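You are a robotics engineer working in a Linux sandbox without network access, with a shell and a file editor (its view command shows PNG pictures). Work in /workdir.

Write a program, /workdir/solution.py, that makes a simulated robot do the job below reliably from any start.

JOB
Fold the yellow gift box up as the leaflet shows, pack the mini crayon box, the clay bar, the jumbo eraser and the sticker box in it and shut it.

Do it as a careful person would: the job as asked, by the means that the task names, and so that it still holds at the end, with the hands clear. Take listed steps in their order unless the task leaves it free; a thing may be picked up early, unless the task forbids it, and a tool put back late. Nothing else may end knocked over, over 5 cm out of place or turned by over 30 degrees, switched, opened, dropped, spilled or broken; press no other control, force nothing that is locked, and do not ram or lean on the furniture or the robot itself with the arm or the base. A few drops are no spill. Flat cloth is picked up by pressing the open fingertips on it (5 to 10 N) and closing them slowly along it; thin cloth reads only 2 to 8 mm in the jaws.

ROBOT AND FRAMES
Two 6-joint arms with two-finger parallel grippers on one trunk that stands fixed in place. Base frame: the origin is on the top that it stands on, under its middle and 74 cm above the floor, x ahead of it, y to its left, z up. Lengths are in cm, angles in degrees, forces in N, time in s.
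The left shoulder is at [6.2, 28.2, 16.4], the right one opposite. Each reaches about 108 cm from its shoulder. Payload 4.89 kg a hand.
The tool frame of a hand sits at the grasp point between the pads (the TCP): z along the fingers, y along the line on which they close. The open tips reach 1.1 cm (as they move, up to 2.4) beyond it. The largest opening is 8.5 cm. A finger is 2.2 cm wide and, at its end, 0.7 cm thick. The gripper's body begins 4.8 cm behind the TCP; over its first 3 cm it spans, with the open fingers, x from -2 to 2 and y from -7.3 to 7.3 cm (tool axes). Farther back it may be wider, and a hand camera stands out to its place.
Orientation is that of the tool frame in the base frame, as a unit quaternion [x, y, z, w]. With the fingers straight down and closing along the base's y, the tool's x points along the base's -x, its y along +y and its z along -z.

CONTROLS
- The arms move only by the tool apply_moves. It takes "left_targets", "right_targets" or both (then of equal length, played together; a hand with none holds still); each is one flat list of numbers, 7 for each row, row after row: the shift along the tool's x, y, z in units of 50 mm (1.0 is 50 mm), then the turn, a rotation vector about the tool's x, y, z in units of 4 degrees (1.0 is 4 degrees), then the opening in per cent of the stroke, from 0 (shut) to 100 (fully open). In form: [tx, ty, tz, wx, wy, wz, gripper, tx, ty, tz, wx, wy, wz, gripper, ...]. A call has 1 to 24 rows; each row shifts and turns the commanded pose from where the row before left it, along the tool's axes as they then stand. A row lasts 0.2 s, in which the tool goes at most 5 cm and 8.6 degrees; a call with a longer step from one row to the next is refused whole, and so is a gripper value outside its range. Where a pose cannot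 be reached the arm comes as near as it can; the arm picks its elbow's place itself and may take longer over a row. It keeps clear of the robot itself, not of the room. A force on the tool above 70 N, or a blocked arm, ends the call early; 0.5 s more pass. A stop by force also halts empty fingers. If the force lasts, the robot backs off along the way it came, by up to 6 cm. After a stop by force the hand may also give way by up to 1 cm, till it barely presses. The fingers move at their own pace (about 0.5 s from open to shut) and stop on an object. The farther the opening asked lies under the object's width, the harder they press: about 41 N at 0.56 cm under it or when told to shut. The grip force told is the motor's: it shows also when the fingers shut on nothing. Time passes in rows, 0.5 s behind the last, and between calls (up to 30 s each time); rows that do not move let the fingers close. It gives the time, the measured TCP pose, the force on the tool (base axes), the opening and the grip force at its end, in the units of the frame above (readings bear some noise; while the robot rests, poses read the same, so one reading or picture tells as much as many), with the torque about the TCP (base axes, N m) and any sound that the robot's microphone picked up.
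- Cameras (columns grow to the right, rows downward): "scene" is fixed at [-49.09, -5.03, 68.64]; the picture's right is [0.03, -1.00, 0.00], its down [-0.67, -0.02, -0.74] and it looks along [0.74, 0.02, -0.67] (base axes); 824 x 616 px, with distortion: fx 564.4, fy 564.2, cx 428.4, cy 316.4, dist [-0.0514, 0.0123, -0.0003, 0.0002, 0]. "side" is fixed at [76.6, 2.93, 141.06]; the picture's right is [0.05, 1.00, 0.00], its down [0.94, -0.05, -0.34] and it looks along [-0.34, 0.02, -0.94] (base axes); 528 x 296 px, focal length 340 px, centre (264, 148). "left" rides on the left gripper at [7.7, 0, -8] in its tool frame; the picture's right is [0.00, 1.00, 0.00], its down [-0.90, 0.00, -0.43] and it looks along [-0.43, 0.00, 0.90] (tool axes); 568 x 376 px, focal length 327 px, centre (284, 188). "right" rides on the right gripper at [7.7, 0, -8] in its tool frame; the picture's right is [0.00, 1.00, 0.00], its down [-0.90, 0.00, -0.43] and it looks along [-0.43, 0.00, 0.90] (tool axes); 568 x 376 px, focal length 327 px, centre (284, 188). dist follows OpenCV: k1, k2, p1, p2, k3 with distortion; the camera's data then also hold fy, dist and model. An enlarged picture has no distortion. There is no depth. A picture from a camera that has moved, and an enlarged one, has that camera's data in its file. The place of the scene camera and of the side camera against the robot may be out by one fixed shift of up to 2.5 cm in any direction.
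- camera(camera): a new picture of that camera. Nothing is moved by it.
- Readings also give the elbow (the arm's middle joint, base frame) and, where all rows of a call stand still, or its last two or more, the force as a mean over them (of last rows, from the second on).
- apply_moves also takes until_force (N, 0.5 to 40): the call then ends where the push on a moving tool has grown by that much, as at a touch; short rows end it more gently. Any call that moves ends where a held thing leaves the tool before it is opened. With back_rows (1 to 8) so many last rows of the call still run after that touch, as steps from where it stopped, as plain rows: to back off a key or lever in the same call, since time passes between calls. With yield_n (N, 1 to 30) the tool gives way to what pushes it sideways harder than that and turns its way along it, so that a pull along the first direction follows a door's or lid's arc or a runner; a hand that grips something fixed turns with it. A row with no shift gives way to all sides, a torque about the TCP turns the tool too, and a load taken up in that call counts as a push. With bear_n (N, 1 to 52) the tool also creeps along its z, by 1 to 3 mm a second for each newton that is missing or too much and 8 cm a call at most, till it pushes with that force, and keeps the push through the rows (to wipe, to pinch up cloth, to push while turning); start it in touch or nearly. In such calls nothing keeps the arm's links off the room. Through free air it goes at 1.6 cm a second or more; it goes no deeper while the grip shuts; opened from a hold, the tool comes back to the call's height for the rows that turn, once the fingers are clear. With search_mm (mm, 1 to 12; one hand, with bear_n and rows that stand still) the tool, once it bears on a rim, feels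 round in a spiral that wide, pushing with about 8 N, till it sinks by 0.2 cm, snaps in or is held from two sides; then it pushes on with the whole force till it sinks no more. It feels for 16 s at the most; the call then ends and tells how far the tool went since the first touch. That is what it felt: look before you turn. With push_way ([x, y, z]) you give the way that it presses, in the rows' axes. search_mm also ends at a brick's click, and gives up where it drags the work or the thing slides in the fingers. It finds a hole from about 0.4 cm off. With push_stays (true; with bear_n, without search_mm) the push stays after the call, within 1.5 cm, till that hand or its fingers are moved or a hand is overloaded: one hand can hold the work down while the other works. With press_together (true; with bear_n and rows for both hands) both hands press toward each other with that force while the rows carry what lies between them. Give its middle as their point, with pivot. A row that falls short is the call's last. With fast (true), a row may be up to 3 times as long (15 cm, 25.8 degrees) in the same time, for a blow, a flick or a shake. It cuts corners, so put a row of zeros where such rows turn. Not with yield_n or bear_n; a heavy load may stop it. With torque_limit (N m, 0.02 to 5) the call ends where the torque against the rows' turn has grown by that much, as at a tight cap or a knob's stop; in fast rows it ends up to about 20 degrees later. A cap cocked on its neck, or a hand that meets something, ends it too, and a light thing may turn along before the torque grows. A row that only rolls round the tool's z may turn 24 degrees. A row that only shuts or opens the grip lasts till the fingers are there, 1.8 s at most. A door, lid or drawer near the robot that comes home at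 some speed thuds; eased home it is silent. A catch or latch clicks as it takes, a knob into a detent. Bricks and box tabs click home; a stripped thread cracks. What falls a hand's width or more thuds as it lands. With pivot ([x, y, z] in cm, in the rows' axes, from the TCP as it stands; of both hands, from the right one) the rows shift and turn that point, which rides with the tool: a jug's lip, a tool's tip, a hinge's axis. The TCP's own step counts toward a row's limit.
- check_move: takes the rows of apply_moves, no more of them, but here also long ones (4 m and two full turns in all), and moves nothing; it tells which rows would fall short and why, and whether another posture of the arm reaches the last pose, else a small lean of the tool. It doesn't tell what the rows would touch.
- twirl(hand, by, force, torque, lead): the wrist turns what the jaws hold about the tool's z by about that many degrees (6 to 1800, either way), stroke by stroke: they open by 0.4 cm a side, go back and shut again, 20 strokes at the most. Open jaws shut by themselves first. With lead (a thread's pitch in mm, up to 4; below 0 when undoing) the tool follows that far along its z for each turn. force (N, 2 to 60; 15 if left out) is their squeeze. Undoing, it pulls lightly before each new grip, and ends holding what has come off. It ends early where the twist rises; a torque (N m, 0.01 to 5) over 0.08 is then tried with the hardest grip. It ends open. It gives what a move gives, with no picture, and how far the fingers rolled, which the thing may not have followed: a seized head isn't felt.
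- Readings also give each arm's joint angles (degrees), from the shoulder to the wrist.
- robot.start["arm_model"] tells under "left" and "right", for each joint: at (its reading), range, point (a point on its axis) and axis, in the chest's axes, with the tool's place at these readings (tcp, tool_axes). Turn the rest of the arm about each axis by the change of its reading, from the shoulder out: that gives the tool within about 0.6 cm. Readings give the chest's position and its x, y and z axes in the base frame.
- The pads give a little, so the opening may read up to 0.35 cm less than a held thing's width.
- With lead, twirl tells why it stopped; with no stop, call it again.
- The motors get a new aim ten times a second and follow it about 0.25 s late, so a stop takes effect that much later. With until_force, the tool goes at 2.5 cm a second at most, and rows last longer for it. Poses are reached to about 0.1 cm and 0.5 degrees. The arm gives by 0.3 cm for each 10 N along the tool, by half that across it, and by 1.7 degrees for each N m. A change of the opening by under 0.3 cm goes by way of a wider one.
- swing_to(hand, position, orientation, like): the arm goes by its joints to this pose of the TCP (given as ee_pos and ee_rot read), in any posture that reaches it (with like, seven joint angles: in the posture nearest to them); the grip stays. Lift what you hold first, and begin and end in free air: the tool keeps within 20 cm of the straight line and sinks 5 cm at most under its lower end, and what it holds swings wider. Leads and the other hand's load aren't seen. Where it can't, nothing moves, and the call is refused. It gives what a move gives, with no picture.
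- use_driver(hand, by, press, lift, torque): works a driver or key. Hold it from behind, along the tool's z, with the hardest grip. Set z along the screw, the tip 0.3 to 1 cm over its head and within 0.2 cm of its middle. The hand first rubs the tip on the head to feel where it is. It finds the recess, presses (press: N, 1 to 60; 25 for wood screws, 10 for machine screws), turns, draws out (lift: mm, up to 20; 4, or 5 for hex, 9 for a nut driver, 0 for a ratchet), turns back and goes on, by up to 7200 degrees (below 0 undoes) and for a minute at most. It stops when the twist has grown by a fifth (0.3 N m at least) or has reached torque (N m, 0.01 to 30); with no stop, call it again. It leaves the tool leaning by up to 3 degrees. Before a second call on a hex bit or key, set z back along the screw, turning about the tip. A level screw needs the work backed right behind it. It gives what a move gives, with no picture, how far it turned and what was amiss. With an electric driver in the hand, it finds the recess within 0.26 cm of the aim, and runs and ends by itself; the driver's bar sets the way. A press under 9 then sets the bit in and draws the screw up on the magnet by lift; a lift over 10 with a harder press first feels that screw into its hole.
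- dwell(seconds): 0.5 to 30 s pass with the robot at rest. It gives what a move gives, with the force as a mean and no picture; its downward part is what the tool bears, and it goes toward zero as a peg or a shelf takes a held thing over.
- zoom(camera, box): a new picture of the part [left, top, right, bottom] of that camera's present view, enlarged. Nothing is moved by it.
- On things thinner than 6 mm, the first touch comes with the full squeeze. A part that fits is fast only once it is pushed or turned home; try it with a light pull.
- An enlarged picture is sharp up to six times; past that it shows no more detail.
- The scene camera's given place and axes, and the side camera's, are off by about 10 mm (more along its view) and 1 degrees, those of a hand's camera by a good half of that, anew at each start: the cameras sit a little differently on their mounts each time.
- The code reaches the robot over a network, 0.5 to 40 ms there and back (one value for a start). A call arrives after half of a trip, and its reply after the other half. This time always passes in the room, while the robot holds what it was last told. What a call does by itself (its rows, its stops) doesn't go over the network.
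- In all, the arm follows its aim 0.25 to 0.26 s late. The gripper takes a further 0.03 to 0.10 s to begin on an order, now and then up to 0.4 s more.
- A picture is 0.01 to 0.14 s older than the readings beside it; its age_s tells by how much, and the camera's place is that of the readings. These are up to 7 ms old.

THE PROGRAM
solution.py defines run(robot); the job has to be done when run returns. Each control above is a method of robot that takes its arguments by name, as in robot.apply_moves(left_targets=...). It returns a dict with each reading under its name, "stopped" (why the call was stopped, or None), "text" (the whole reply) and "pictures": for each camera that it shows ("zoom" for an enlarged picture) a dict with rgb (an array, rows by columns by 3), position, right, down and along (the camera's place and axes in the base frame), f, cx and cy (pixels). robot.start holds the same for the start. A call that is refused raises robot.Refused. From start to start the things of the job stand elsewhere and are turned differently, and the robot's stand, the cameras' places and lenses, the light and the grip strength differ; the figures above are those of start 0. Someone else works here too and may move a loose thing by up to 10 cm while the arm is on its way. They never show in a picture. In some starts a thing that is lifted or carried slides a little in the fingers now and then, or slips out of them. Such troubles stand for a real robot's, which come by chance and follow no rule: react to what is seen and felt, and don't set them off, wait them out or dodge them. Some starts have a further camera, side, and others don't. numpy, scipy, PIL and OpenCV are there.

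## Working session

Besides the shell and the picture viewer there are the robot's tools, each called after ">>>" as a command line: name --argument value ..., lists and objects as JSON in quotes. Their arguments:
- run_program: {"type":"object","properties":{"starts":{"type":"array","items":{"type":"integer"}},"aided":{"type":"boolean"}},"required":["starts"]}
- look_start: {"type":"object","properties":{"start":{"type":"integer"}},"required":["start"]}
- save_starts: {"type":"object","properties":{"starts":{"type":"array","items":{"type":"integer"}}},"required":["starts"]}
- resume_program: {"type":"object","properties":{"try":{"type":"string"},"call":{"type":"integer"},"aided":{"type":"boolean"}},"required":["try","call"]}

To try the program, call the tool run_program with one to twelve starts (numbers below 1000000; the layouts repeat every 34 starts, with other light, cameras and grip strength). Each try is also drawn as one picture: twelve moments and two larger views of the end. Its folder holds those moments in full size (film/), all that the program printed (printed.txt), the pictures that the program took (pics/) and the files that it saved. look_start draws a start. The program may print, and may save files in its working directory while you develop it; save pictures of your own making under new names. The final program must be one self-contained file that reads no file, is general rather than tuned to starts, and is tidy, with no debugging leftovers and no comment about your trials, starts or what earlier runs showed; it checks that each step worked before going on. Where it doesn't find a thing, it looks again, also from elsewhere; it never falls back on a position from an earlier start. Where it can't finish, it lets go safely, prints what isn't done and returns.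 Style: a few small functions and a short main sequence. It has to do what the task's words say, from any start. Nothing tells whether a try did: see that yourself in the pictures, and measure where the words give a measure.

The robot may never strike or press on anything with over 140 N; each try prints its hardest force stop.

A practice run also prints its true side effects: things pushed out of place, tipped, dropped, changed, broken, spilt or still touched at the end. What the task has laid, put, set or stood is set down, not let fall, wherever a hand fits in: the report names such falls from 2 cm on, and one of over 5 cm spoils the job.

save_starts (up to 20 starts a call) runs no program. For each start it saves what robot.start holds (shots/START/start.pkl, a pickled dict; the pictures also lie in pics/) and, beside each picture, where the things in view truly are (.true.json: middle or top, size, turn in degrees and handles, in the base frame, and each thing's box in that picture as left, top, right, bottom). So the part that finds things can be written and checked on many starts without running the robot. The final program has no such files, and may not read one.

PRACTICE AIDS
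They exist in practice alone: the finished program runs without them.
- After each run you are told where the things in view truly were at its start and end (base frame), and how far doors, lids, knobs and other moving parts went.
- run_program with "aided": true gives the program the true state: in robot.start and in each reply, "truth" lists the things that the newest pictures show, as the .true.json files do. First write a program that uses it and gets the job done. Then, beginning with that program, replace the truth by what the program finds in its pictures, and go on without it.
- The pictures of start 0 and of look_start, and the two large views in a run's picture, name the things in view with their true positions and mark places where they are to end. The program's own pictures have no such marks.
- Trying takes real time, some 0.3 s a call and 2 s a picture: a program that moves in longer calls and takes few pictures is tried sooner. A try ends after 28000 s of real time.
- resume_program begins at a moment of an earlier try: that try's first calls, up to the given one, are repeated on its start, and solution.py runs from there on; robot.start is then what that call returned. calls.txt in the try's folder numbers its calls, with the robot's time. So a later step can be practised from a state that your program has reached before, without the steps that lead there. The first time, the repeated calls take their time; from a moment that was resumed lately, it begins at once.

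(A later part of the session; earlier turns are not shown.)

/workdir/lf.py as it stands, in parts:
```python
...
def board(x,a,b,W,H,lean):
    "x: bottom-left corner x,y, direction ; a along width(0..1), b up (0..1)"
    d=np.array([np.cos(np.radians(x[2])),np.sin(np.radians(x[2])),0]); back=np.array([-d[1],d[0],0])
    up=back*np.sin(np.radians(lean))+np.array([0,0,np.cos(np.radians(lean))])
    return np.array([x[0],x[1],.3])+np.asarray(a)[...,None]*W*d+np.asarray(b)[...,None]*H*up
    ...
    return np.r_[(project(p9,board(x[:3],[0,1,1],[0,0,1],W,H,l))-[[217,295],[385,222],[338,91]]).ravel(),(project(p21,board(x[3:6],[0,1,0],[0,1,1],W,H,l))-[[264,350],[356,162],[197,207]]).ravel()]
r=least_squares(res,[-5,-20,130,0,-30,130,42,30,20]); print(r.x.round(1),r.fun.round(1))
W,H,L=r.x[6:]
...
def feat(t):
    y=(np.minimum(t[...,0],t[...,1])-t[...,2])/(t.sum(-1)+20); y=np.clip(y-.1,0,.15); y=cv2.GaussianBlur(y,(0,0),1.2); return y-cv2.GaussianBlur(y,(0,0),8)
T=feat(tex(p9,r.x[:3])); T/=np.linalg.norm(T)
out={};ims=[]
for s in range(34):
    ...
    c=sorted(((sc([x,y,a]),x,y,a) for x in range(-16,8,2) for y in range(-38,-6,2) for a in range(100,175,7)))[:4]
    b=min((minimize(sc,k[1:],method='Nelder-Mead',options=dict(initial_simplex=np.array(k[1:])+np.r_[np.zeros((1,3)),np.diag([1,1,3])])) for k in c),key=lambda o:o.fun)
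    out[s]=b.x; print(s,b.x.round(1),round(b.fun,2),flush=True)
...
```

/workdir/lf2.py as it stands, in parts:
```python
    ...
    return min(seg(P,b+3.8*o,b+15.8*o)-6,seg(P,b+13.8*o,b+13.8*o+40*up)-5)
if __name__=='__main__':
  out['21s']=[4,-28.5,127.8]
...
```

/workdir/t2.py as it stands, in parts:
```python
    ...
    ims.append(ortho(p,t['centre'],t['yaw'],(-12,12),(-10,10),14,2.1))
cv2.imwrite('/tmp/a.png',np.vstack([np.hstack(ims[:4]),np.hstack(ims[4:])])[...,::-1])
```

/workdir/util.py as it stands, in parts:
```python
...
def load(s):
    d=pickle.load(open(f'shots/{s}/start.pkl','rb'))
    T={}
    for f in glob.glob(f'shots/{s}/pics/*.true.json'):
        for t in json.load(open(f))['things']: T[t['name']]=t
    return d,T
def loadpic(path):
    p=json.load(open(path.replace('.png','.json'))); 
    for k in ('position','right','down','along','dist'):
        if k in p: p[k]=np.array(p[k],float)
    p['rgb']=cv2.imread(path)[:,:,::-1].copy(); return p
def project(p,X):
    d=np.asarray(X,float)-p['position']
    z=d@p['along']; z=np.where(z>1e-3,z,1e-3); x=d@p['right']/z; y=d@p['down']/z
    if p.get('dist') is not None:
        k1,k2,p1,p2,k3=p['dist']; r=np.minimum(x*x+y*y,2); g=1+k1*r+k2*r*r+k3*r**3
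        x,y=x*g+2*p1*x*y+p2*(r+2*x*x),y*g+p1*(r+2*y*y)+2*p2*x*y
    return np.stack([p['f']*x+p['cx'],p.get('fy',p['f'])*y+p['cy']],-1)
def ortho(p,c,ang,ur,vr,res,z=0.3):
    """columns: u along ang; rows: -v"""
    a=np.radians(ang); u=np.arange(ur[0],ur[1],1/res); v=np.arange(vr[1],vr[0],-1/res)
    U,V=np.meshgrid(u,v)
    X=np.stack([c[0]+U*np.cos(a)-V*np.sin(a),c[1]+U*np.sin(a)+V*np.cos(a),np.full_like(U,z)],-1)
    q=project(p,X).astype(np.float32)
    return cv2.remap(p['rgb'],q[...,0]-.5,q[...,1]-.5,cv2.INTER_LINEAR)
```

>>> run_program --starts '[21,20,32,18,5,12]'

```text
start 21: the program ran to its end; ended at 76 s after 33 calls; force stops 0; side effects: kit box leaflet on the floor; picture: runs/068_start21/film.png
truly, at the start (base frame, cm): yellow gift box middle [18.2, 24.7, 0.2], turned 143.0 degrees; mini crayon box middle [35.0, -3.7, 1.3], turned -54.0 degrees; yellow gift box inside top [18.1, 24.6, 0.3], turned 143.0 degrees; clay bar middle [40.3, -11.0, 1.3], turned -54.0 degrees; jumbo eraser middle [28.8, -8.1, 1.2], turned -54.0 degrees; sticker box middle [34.0, -15.5, 1.3], turned -54.0 degrees; yellow gift box left front ear middle [32.9, 25.9, 0.2], turned to -0.0 degrees (shut 90.0, open 0.0); yellow gift box inner wall middle [27.2, 36.8, 0.2], turned to -0.0 degrees (shut 90.0, open 0.0)
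truly, at the end (base frame, cm): yellow gift box middle [18.2, 24.7, 0.2], turned 143.0 degrees; mini crayon box middle [35.0, -3.7, 1.3], turned -54.0 degrees; yellow gift box inside top [18.1, 24.6, 0.3], turned 143.0 degrees; clay bar middle [40.3, -11.0, 1.3], turned -54.0 degrees; jumbo eraser middle [28.8, -8.1, 1.2], turned -54.0 degrees; sticker box middle [34.0, -15.5, 1.3], turned -54.0 degrees
truly, parts that move: yellow gift box left front ear turns from 90 (shut) to 0 (open) degrees: -0 at the start, -0 to -0 on the way, -0 at the end; yellow gift box inner wall turns from 90 (shut) to 0 (open) degrees: -0 at the start, -0 to -0 on the way, -0 at the end; yellow gift box left back ear turns from 90 (shut) to 0 (open) degrees: 0 at the start, 0 to 0 on the way, 0 at the end; yellow gift box left side turns from 90 (shut) to 0 (open) degrees: 0 at the start, 0 to 0 on the way, 0 at the end; yellow gift box left lid wing turns from 90 (shut) to 0 (open) degrees: 0 at the start, 0 to 0 on the way, 0 at the end; yellow gift box back wall turns from 90 (shut) to 0 (open) degrees: -0 at the start, -0 to -0 on the way, -0 at the end; yellow gift box lid turns from 90 (shut) to 0 (open) degrees: -0 at the start, -0 to -0 on the way, -0 at the end; yellow gift box front wall turns from 90 (shut) to 0 (open) degrees: -0 at the start, -0 to -0 on the way, -0 at the end
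partial trial ended

start 20: the program crashed; ended at 3 s after 2 calls; force stops 0; side effects: none; picture: runs/068_start20/film.png
truly, at the start (base frame, cm): yellow gift box middle [3.0, 22.3, 0.2], turned 145.0 degrees; mini crayon box middle [32.1, -12.4, 1.3], turned 143.0 degrees; yellow gift box inside top [2.9, 22.1, 0.3], turned 145.0 degrees; clay bar middle [24.9, -6.9, 1.3], turned 143.0 degrees; jumbo eraser middle [36.7, -6.2, 1.2], turned 143.0 degrees; sticker box middle [29.6, -0.8, 1.3], turned 143.0 degrees
truly, at the end (base frame, cm): yellow gift box middle [3.0, 22.3, 0.2], turned 145.0 degrees; mini crayon box middle [32.1, -12.4, 1.3], turned 143.0 degrees; yellow gift box inside top [2.9, 22.1, 0.3], turned 145.0 degrees; clay bar middle [24.9, -6.9, 1.3], turned 143.0 degrees; jumbo eraser middle [36.7, -6.2, 1.2], turned 143.0 degrees; sticker box middle [29.6, -0.8, 1.3], turned 143.0 degrees
Traceback (most recent call last):
  File "solution.py", line 1044, in run
    rig=Rig(Spy(robot)); RIG[:]=[rig]; trial(rig); raise SystemExit
                                       ~~~~~^^^^^
  File "solution.py", line 1059, in trial
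    go(-20); shot()
    ~~^^^^^
  File "solution.py", line 1054, in go
    a.travel((np.array([6,-42,25])+about(UP,q)@[52,13.4,0],stance(q),0))
    ~~~~~~~~^^^^^^^^^^^^^^^^^^^^^^^^^^^^^^^^^^^^^^^^^^^^^^^^^^^^^^^^^^^^
  File "solution.py", line 178, in travel
    self.follow([(start + way * t, about(lean0 + (lean1 - lean0) * t, 1) @ stance(yaw0 + (yaw1 - yaw0) * t),
    ~~~~~~~~~~~^^^^^^^^^^^^^^^^^^^^^^^^^^^^^^^^^^^^^^^^^^^^^^^^^^^^^^^^^^^^^^^^^^^^^^^^^^^^^^^^^^^^^^^^^^^^^
  File "solution.py", line 145, in follow
    need('until_force' in options, f'the {self.name} hand was stopped ({self.reply["stopped"]})')
    ~~~~^^^^^^^^^^^^^^^^^^^^^^^^^^^^^^^^^^^^^^^^^^^^^^^^^^^^^^^^^^^^^^^^^^^^^^^^^^^^^^^^^^^^^^^^^
  File "solution.py", line 27, in need
    raise Trouble(complaint)
<run_path>.Trouble: the right hand was stopped (stopped in row 3 (right hand): the arm was blocked (forearm on something outside); the commanded pose is now the measured one)

start 32: the program ran to its end; ended at 78 s after 33 calls; force stops 0; side effects: none; picture: runs/068_start32/film.png
truly, at the start (base frame, cm): yellow gift box middle [22.5, 18.0, 0.2], turned 156.0 degrees; mini crayon box middle [44.0, -8.1, 1.3], turned -140.0 degrees; yellow gift box inside top [22.4, 17.9, 0.3], turned 156.0 degrees; clay bar middle [37.1, -13.9, 1.3], turned -140.0 degrees; jumbo eraser middle [39.1, -2.2, 1.2], turned -140.0 degrees; sticker box middle [32.2, -8.0, 1.3], turned -140.0 degrees; yellow gift box left front ear middle [36.6, 22.3, 0.2], turned to -0.0 degrees (shut 90.0, open 0.0); blue goods tray middle [38.2, -8.2, 0.6], turned -140.0 degrees
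truly, at the end (base frame, cm): yellow gift box middle [22.5, 18.0, 0.2], turned 156.0 degrees; mini crayon box middle [44.0, -8.1, 1.3], turned -140.0 degrees; yellow gift box inside top [22.4, 17.9, 0.3], turned 156.0 degrees; clay bar middle [37.1, -13.9, 1.3], turned -140.0 degrees; jumbo eraser middle [39.1, -2.2, 1.2], turned -140.0 degrees; sticker box middle [32.2, -8.0, 1.3], turned -140.0 degrees
truly, parts that move: yellow gift box left front ear turns from 90 (shut) to 0 (open) degrees: -0 at the start, -0 to -0 on the way, -0 at the end; yellow gift box left back ear turns from 90 (shut) to 0 (open) degrees: 0 at the start, 0 to 0 on the way, 0 at the end; yellow gift box left lid wing turns from 90 (shut) to 0 (open) degrees: 0 at the start, 0 to 0 on the way, 0 at the end; yellow gift box left side turns from 90 (shut) to 0 (open) degrees: 0 at the start, 0 to 0 on the way, 0 at the end; yellow gift box back wall turns from 90 (shut) to 0 (open) degrees: -0 at the start, -0 to -0 on the way, -0 at the end; yellow gift box lid turns from 90 (shut) to 0 (open) degrees: -0 at the start, -0 to -0 on the way, -0 at the end; yellow gift box lid flap turns from 90 (shut) to 0 (open) degrees: 0 at the start, 0 to 0 on the way, 0 at the end; yellow gift box front wall turns from 90 (shut) to 0 (open) degrees: -0 at the start, -0 to -0 on the way, -0 at the end
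partial trial ended

start 18: the program ran to its end; ended at 77 s after 33 calls; force stops 0; side effects: none; picture: runs/068_start18/film.png
truly, at the start (base frame, cm): yellow gift box middle [14.7, 17.9, 0.2], turned 98.0 degrees; mini crayon box middle [31.3, -10.0, 1.3], turned 6.0 degrees; yellow gift box inside top [14.5, 17.8, 0.3], turned 98.0 degrees; clay bar middle [40.2, -9.1, 1.3], turned 6.0 degrees; jumbo eraser middle [32.0, -17.7, 1.2], turned 6.0 degrees; sticker box middle [41.0, -16.8, 1.3], turned 6.0 degrees; blue goods tray middle [36.1, -13.2, 0.6], turned 6.0 degrees; yellow gift box inner wall middle [29.5, 20.1, 0.2], turned to 0.0 degrees (shut 90.0, open 0.0); yellow gift box wall top middle [26.8, 19.7, 0.2], turned to -0.0 degrees (shut 90.0, open 0.0); yellow gift box left front ear middle [25.9, 8.4, 0.2], turned to -0.0 degrees (shut 90.0, open 0.0); yellow gift box front wall middle [24.1, 19.3, 0.2], turned to -0.0 degrees (shut 90.0, open 0.0)
truly, at the end (base frame, cm): yellow gift box middle [14.7, 17.9, 0.2], turned 98.0 degrees; mini crayon box middle [31.3, -10.0, 1.3], turned 6.0 degrees; yellow gift box inside top [14.5, 17.8, 0.3], turned 98.0 degrees; clay bar middle [40.2, -9.1, 1.3], turned 6.0 degrees; jumbo eraser middle [32.0, -17.7, 1.2], turned 6.0 degrees; sticker box middle [41.0, -16.8, 1.3], turned 6.0 degrees
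truly, parts that move: yellow gift box inner wall turns from 90 (shut) to 0 (open) degrees: 0 at the start, 0 to 0 on the way, 0 at the end; yellow gift box wall top turns from 90 (shut) to 0 (open) degrees: -0 at the start, -0 to -0 on the way, -0 at the end; yellow gift box left front ear turns from 90 (shut) to 0 (open) degrees: -0 at the start, -0 to -0 on the way, -0 at the end; yellow gift box front wall turns from 90 (shut) to 0 (open) degrees: -0 at the start, -0 to -0 on the way, -0 at the end; yellow gift box left side turns from 90 (shut) to 0 (open) degrees: 0 at the start, 0 to 0 on the way, 0 at the end; yellow gift box left back ear turns from 90 (shut) to 0 (open) degrees: 0 at the start, 0 to 0 on the way, 0 at the end; yellow gift box right front ear turns from 90 (shut) to 0 (open) degrees: -0 at the start, -0 to -0 on the way, -0 at the end; yellow gift box back wall turns from 90 (shut) to 0 (open) degrees: -0 at the start, -0 to -0 on the way, -0 at the end
partial trial ended

start 5: the program ran to its end; ended at 82 s after 33 calls; force stops 0; side effects: none; picture: runs/068_start5/film.png
truly, at the start (base frame, cm): yellow gift box middle [13.1, 13.1, 0.2], turned 115.0 degrees; mini crayon box middle [34.2, -0.5, 1.3], turned 4.0 degrees; yellow gift box inside top [12.9, 13.0, 0.3], turned 115.0 degrees; clay bar middle [43.2, 0.2, 1.3], turned 4.0 degrees; jumbo eraser middle [34.8, -8.2, 1.2], turned 4.0 degrees; sticker box middle [43.8, -7.5, 1.3], turned 4.0 degrees; yellow gift box inner wall middle [26.7, 19.4, 0.2], turned to 0.0 degrees (shut 90.0, open 0.0); yellow gift box wall top middle [24.3, 18.3, 0.2], turned to -0.0 degrees (shut 90.0, open 0.0); blue goods tray middle [39.0, -3.8, 0.6], turned 4.0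 degrees; yellow gift box left front ear middle [26.6, 7.1, 0.2], turned to -0.0 degrees (shut 90.0, open 0.0); yellow gift box front wall middle [21.8, 17.1, 0.2], turned to -0.0 degrees (shut 90.0, open 0.0); yellow gift box right front ear middle [17.3, 27.2, 0.2], turned to -0.0 degrees (shut 90.0, open 0.0)
truly, at the end (base frame, cm): yellow gift box middle [13.1, 13.1, 0.2], turned 115.0 degrees; mini crayon box middle [34.2, -0.5, 1.3], turned 4.0 degrees; yellow gift box inside top [12.9, 13.0, 0.3], turned 115.0 degrees; clay bar middle [43.2, 0.2, 1.3], turned 4.0 degrees; jumbo eraser middle [34.8, -8.2, 1.2], turned 4.0 degrees; sticker box middle [43.8, -7.5, 1.3], turned 4.0 degrees
truly, parts that move: yellow gift box inner wall turns from 90 (shut) to 0 (open) degrees: 0 at the start, 0 to 0 on the way, 0 at the end; yellow gift box wall top turns from 90 (shut) to 0 (open) degrees: -0 at the start, -0 to -0 on the way, -0 at the end; yellow gift box left front ear turns from 90 (shut) to 0 (open) degrees: -0 at the start, -0 to -0 on the way, -0 at the end; yellow gift box front wall turns from 90 (shut) to 0 (open) degrees: -0 at the start, -0 to -0 on the way, -0 at the end; yellow gift box right front ear turns from 90 (shut) to 0 (open) degrees: -0 at the start, -0 to -0 on the way, -0 at the end; yellow gift box left side turns from 90 (shut) to 0 (open) degrees: 0 at the start, 0 to 0 on the way, 0 at the end; yellow gift box left back ear turns from 90 (shut) to 0 (open) degrees: 0 at the start, 0 to 0 on the way, 0 at the end; yellow gift box back wall turns from 90 (shut) to 0 (open) degrees: -0 at the start, -0 to -0 on the way, -0 at the end
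partial trial ended

start 12: the program ran to its end; ended at 75 s after 33 calls; force stops 0; side effects: none; picture: runs/068_start12/film.png
truly, at the start (base frame, cm): yellow gift box middle [22.7, 19.2, 0.2], turned 127.0 degrees; mini crayon box middle [46.3, -16.7, 1.3], turned -128.0 degrees; yellow gift box inside top [22.6, 19.1, 0.3], turned 127.0 degrees; clay bar middle [40.7, -23.8, 1.3], turned -128.0 degrees; jumbo eraser middle [40.2, -11.9, 1.2], turned -128.0 degrees; sticker box middle [34.7, -19.0, 1.3], turned -128.0 degrees; yellow gift box left front ear middle [37.2, 16.2, 0.2], turned to -0.0 degrees (shut 90.0, open 0.0); yellow gift box inner wall middle [34.8, 28.2, 0.2], turned to -0.0 degrees (shut 90.0, open 0.0); yellow gift box wall top middle [32.6, 26.6, 0.2], turned to -0.0 degrees (shut 90.0, open 0.0); blue goods tray middle [40.6, -17.9, 0.6], turned -128.0 degrees; yellow gift box left side middle [29.4, 10.3, 0.2], turned to 0.0 degrees (shut 90.0, open 0.0); yellow gift box front wall middle [30.4, 24.9, 0.2], turned to -0.0 degrees (shut 90.0, open 0.0); yellow gift box left back ear middle [21.7, 4.7, 0.2], turned to 0.0 degrees (shut 90.0, open 0.0); yellow gift box right front ear middle [23.9, 33.9, 0.2], turned to -0.0 degrees (shut 90.0, open 0.0)
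truly, at the end (base frame, cm): yellow gift box middle [22.7, 19.2, 0.2], turned 127.0 degrees; mini crayon box middle [46.3, -16.7, 1.3], turned -128.0 degrees; yellow gift box inside top [22.6, 19.1, 0.3], turned 127.0 degrees; clay bar middle [40.7, -23.8, 1.3], turned -128.0 degrees; jumbo eraser middle [40.2, -11.9, 1.2], turned -128.0 degrees; sticker box middle [34.7, -19.0, 1.3], turned -128.0 degrees; blue goods tray middle [40.6, -17.9, 0.6], turned -128.0 degrees
truly, parts that move: yellow gift box left front ear turns from 90 (shut) to 0 (open) degrees: -0 at the start, -0 to -0 on the way, -0 at the end; yellow gift box inner wall turns from 90 (shut) to 0 (open) degrees: -0 at the start, -0 to -0 on the way, -0 at the end; yellow gift box wall top turns from 90 (shut) to 0 (open) degrees: -0 at the start, -0 to -0 on the way, -0 at the end; yellow gift box left side turns from 90 (shut) to 0 (open) degrees: 0 at the start, 0 to 0 on the way, 0 at the end; yellow gift box front wall turns from 90 (shut) to 0 (open) degrees: -0 at the start, -0 to -0 on the way, -0 at the end; yellow gift box left back ear turns from 90 (shut) to 0 (open) degrees: 0 at the start, 0 to 0 on the way, 0 at the end; yellow gift box right front ear turns from 90 (shut) to 0 (open) degrees: -0 at the start, -0 to -0 on the way, -0 at the end; yellow gift box left lid wing turns from 90 (shut) to 0 (open) degrees: 0 at the start, 0 to 0 on the way, 0 at the end
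partial trial ended
```

```bash
cd /workdir && cat > lf3.py <<'P'
import sys
src=open('lf.py').read().split("out={};ims=[]")[0].replace("print(r.x.round(1),r.fun.round(1))","")
exec(src)
out=pickle.load(open('lf.pkl','rb'))[0]
def fit(p,x0,wide=1):
    rgb=cv2.GaussianBlur(p['rgb'],(0,0),max(.5,p['f']/700))
    def sc(x):
        q=project(p,board(x,A,B,W,H,L)).astype(np.float32); f=feat(cv2.remap(rgb,q[...,0]-.5,q[...,1]-.5,cv2.INTER_LINEAR).astype(float)); return -(f*T).sum()/(np.linalg.norm(f)+1e-6)
    c=sorted((sc(np.add(x0,d)),*np.add(x0,d)) for d in [(x,y,a) for x in range(-4*wide,3,2) for y in range(-4*wide,3,2) for a in range(-6*wide,7,3)])[:2]
    b=min((minimize(sc,k[1:],method='Nelder-Mead',options=dict(xatol=.02,fatol=1e-4,initial_simplex=np.array(k[1:])+np.r_[np.zeros((1,3)),np.diag([1,1,3])])) for k in c),key=lambda o:o.fun)
    return b.x,-b.fun
def centre(x): return board(x,.5,.5,W,H,L)
if __name__=='__main__':
  for d in sys.argv[1:]:
    s=int(d.split('start')[1])%34; x=out[s]; x0=None; row=[]
    fs=sorted(glob.glob(d+'/pics/*_zoom.png'))
    for f in fs:
        x,c=fit(loadpic(f),x,1 if len(fs)>3 else 3); x0=x if x0 is None else x0
        row.append(f'{np.linalg.norm(centre(x)-centre(x0)):.1f}/{x[2]-x0[2]:.0f}'+('?' if c<.5 else ''))
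    print(d,' '.join(row))
P
echo "q1: start 20 30 35 40 45 50 55 60 65 70 (centre cm / turn deg)"; python lf3.py runs/068_start{21,32,18,5,12}; cat runs/068_start21/log.txt
```

```text
q1: start 20 30 35 40 45 50 55 60 65 70 (centre cm / turn deg)
runs/068_start21 0.0/0 2.8/-5 4.5/-8 5.2/-11 5.9/-12 6.1/-13 6.3/-12 10.7/-10 14.0/-16? 17.4/-22? 20.8/-28?
runs/068_start32 0.0/0 0.0/-0 1.6/-4 2.3/-6 3.1/-7 4.0/-9 4.6/-11 5.5/-13 6.1/-15 6.4/-16 6.8/-18
runs/068_start18 0.0/0 0.7/-2 1.9/-5 2.6/-7 3.5/-9 4.2/-10 4.8/-12 5.9/-14 7.7/-16 8.2/-18 8.5/-19
runs/068_start5 0.0/0 2.6/-6 4.1/-9 4.7/-11 5.4/-13 6.0/-14 6.5/-16 6.9/-17 7.3/-18 7.5/-19 7.6/-19
runs/068_start12 0.0/0 0.0/-0 0.0/0 0.1/-0 0.8/-2 1.6/-3 2.1/-5 2.7/-6 3.3/-7 3.6/-9 3.9/-10
20 20.4
30 30.5
35 35.4
40 39.8
45 45.2
50 50.7
55 54.8
  !! 26 t58 ['heard: thud, thud']
60 60.2
65 65.2
70 69.9
```

```bash
cd /workdir && python - <<'P'
from util import *
ims=[]
for s in (18,5,21):
  fs=sorted(glob.glob(f'runs/068_start{s}/pics/*_zoom.png'))
  for k in (0,2,6,10):
    p=loadpic(fs[k]); im=ortho(p,(0,0),0,(-45,20),(-55,15),5,z=0)[:,:,::-1].copy()
    for x in range(-40,21,10): cv2.line(im,((x+45)*5,0),((x+45)*5,350),(0,0,255) if x==0 else (0,255,0),1)
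    for y in range(-50,16,10): cv2.line(im,(0,(15-y)*5),(325,(15-y)*5),(0,0,255) if y==0 else (0,255,0),1)
    cv2.putText(im,f'{s} q{(0,20,30,35,40,45,50,55,60,65,70)[k]}',(4,18),0,.7,(0,0,255),2); ims.append(im)
cv2.imwrite('/tmp/a.png',np.vstack([np.hstack(ims[i:i+4]) for i in range(0,12,4)]))
P
```

```text
(no output)
```

View /tmp/a.png

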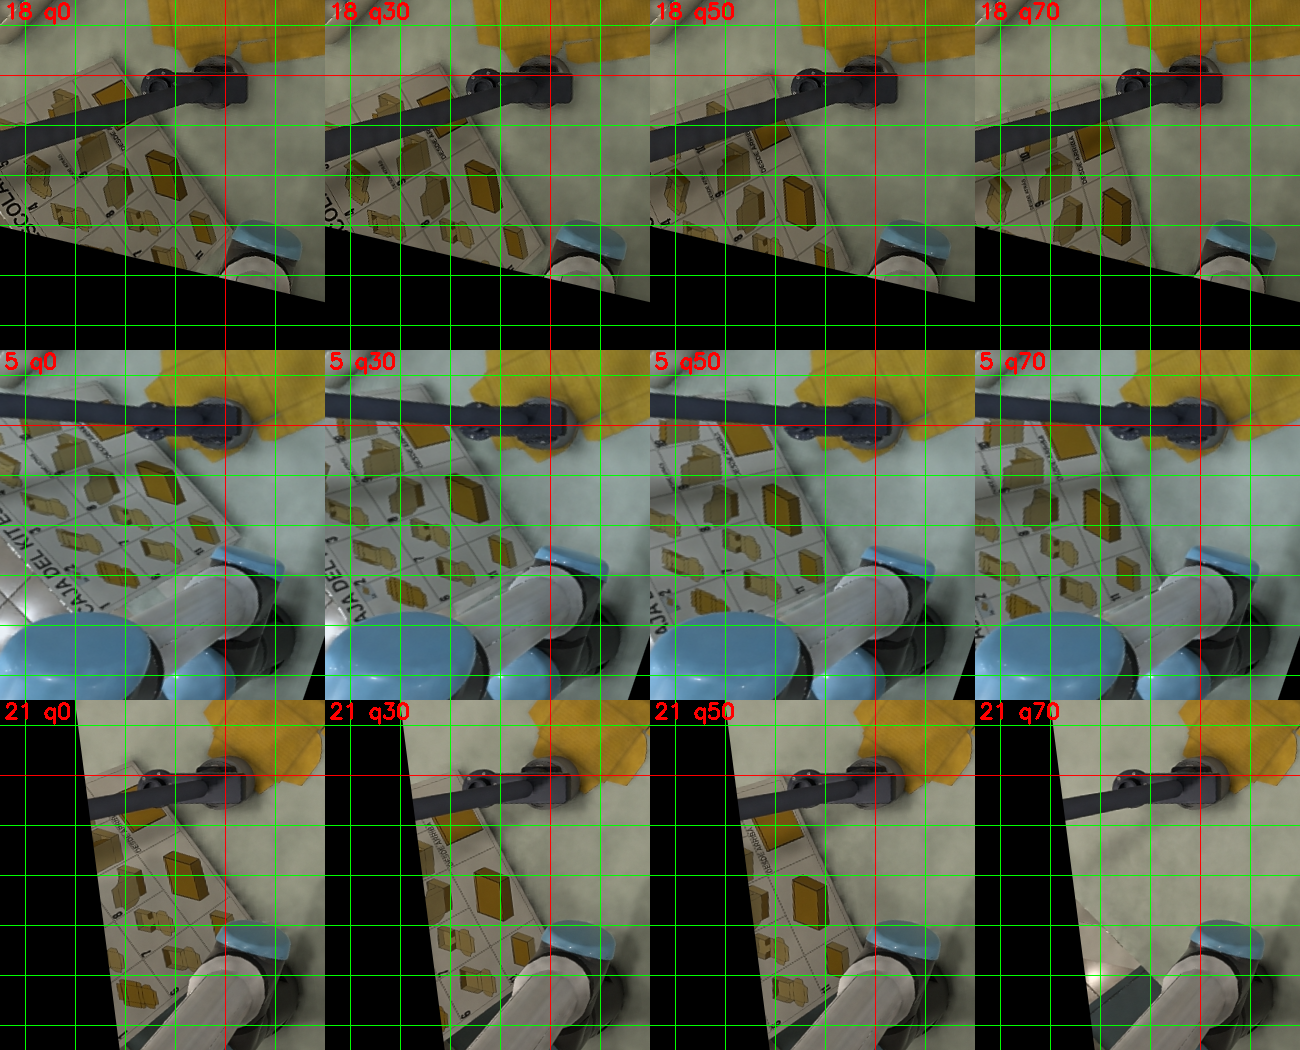

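```bash
cd /workdir
python - <<'P'
from util import *
def w(s,t,z): return [.743*s+.669*t,-.669*s+.743*t,z]
ims=[]
for s,c in ((20,'side'),(20,'scene'),(21,'scene'),(19,'scene')):
    p=loadpic(f'shots/{s}/pics/000_{c}.png'); k=824/p['rgb'].shape[1]; im=cv2.resize(p['rgb'][:,:,::-1],None,fx=k,fy=k)
    for S in (50,60,70):
        q=project(p,[w(S,t,0) for t in np.linspace(-30,40,20)])*k; cv2.polylines(im,[np.int32(q)],False,(0,255,0),1); cv2.putText(im,str(S),tuple(np.int32(q[10])),0,.5,(0,255,0),1)
    q=project(p,[w(S,40,0) for S in np.linspace(-30,70,20)])*k; cv2.polylines(im,[np.int32(q)],False,(0,0,255),1)
    o=np.zeros((616,824,3),np.uint8); o[:im.shape[0]]=im[:616]; ims.append(o)
cv2.imwrite('/tmp/a.png',cv2.resize(np.vstack([np.hstack(ims[:2]),np.hstack(ims[2:])]),None,fx=.85,fy=.85))
P
```

```text
(no output)
```

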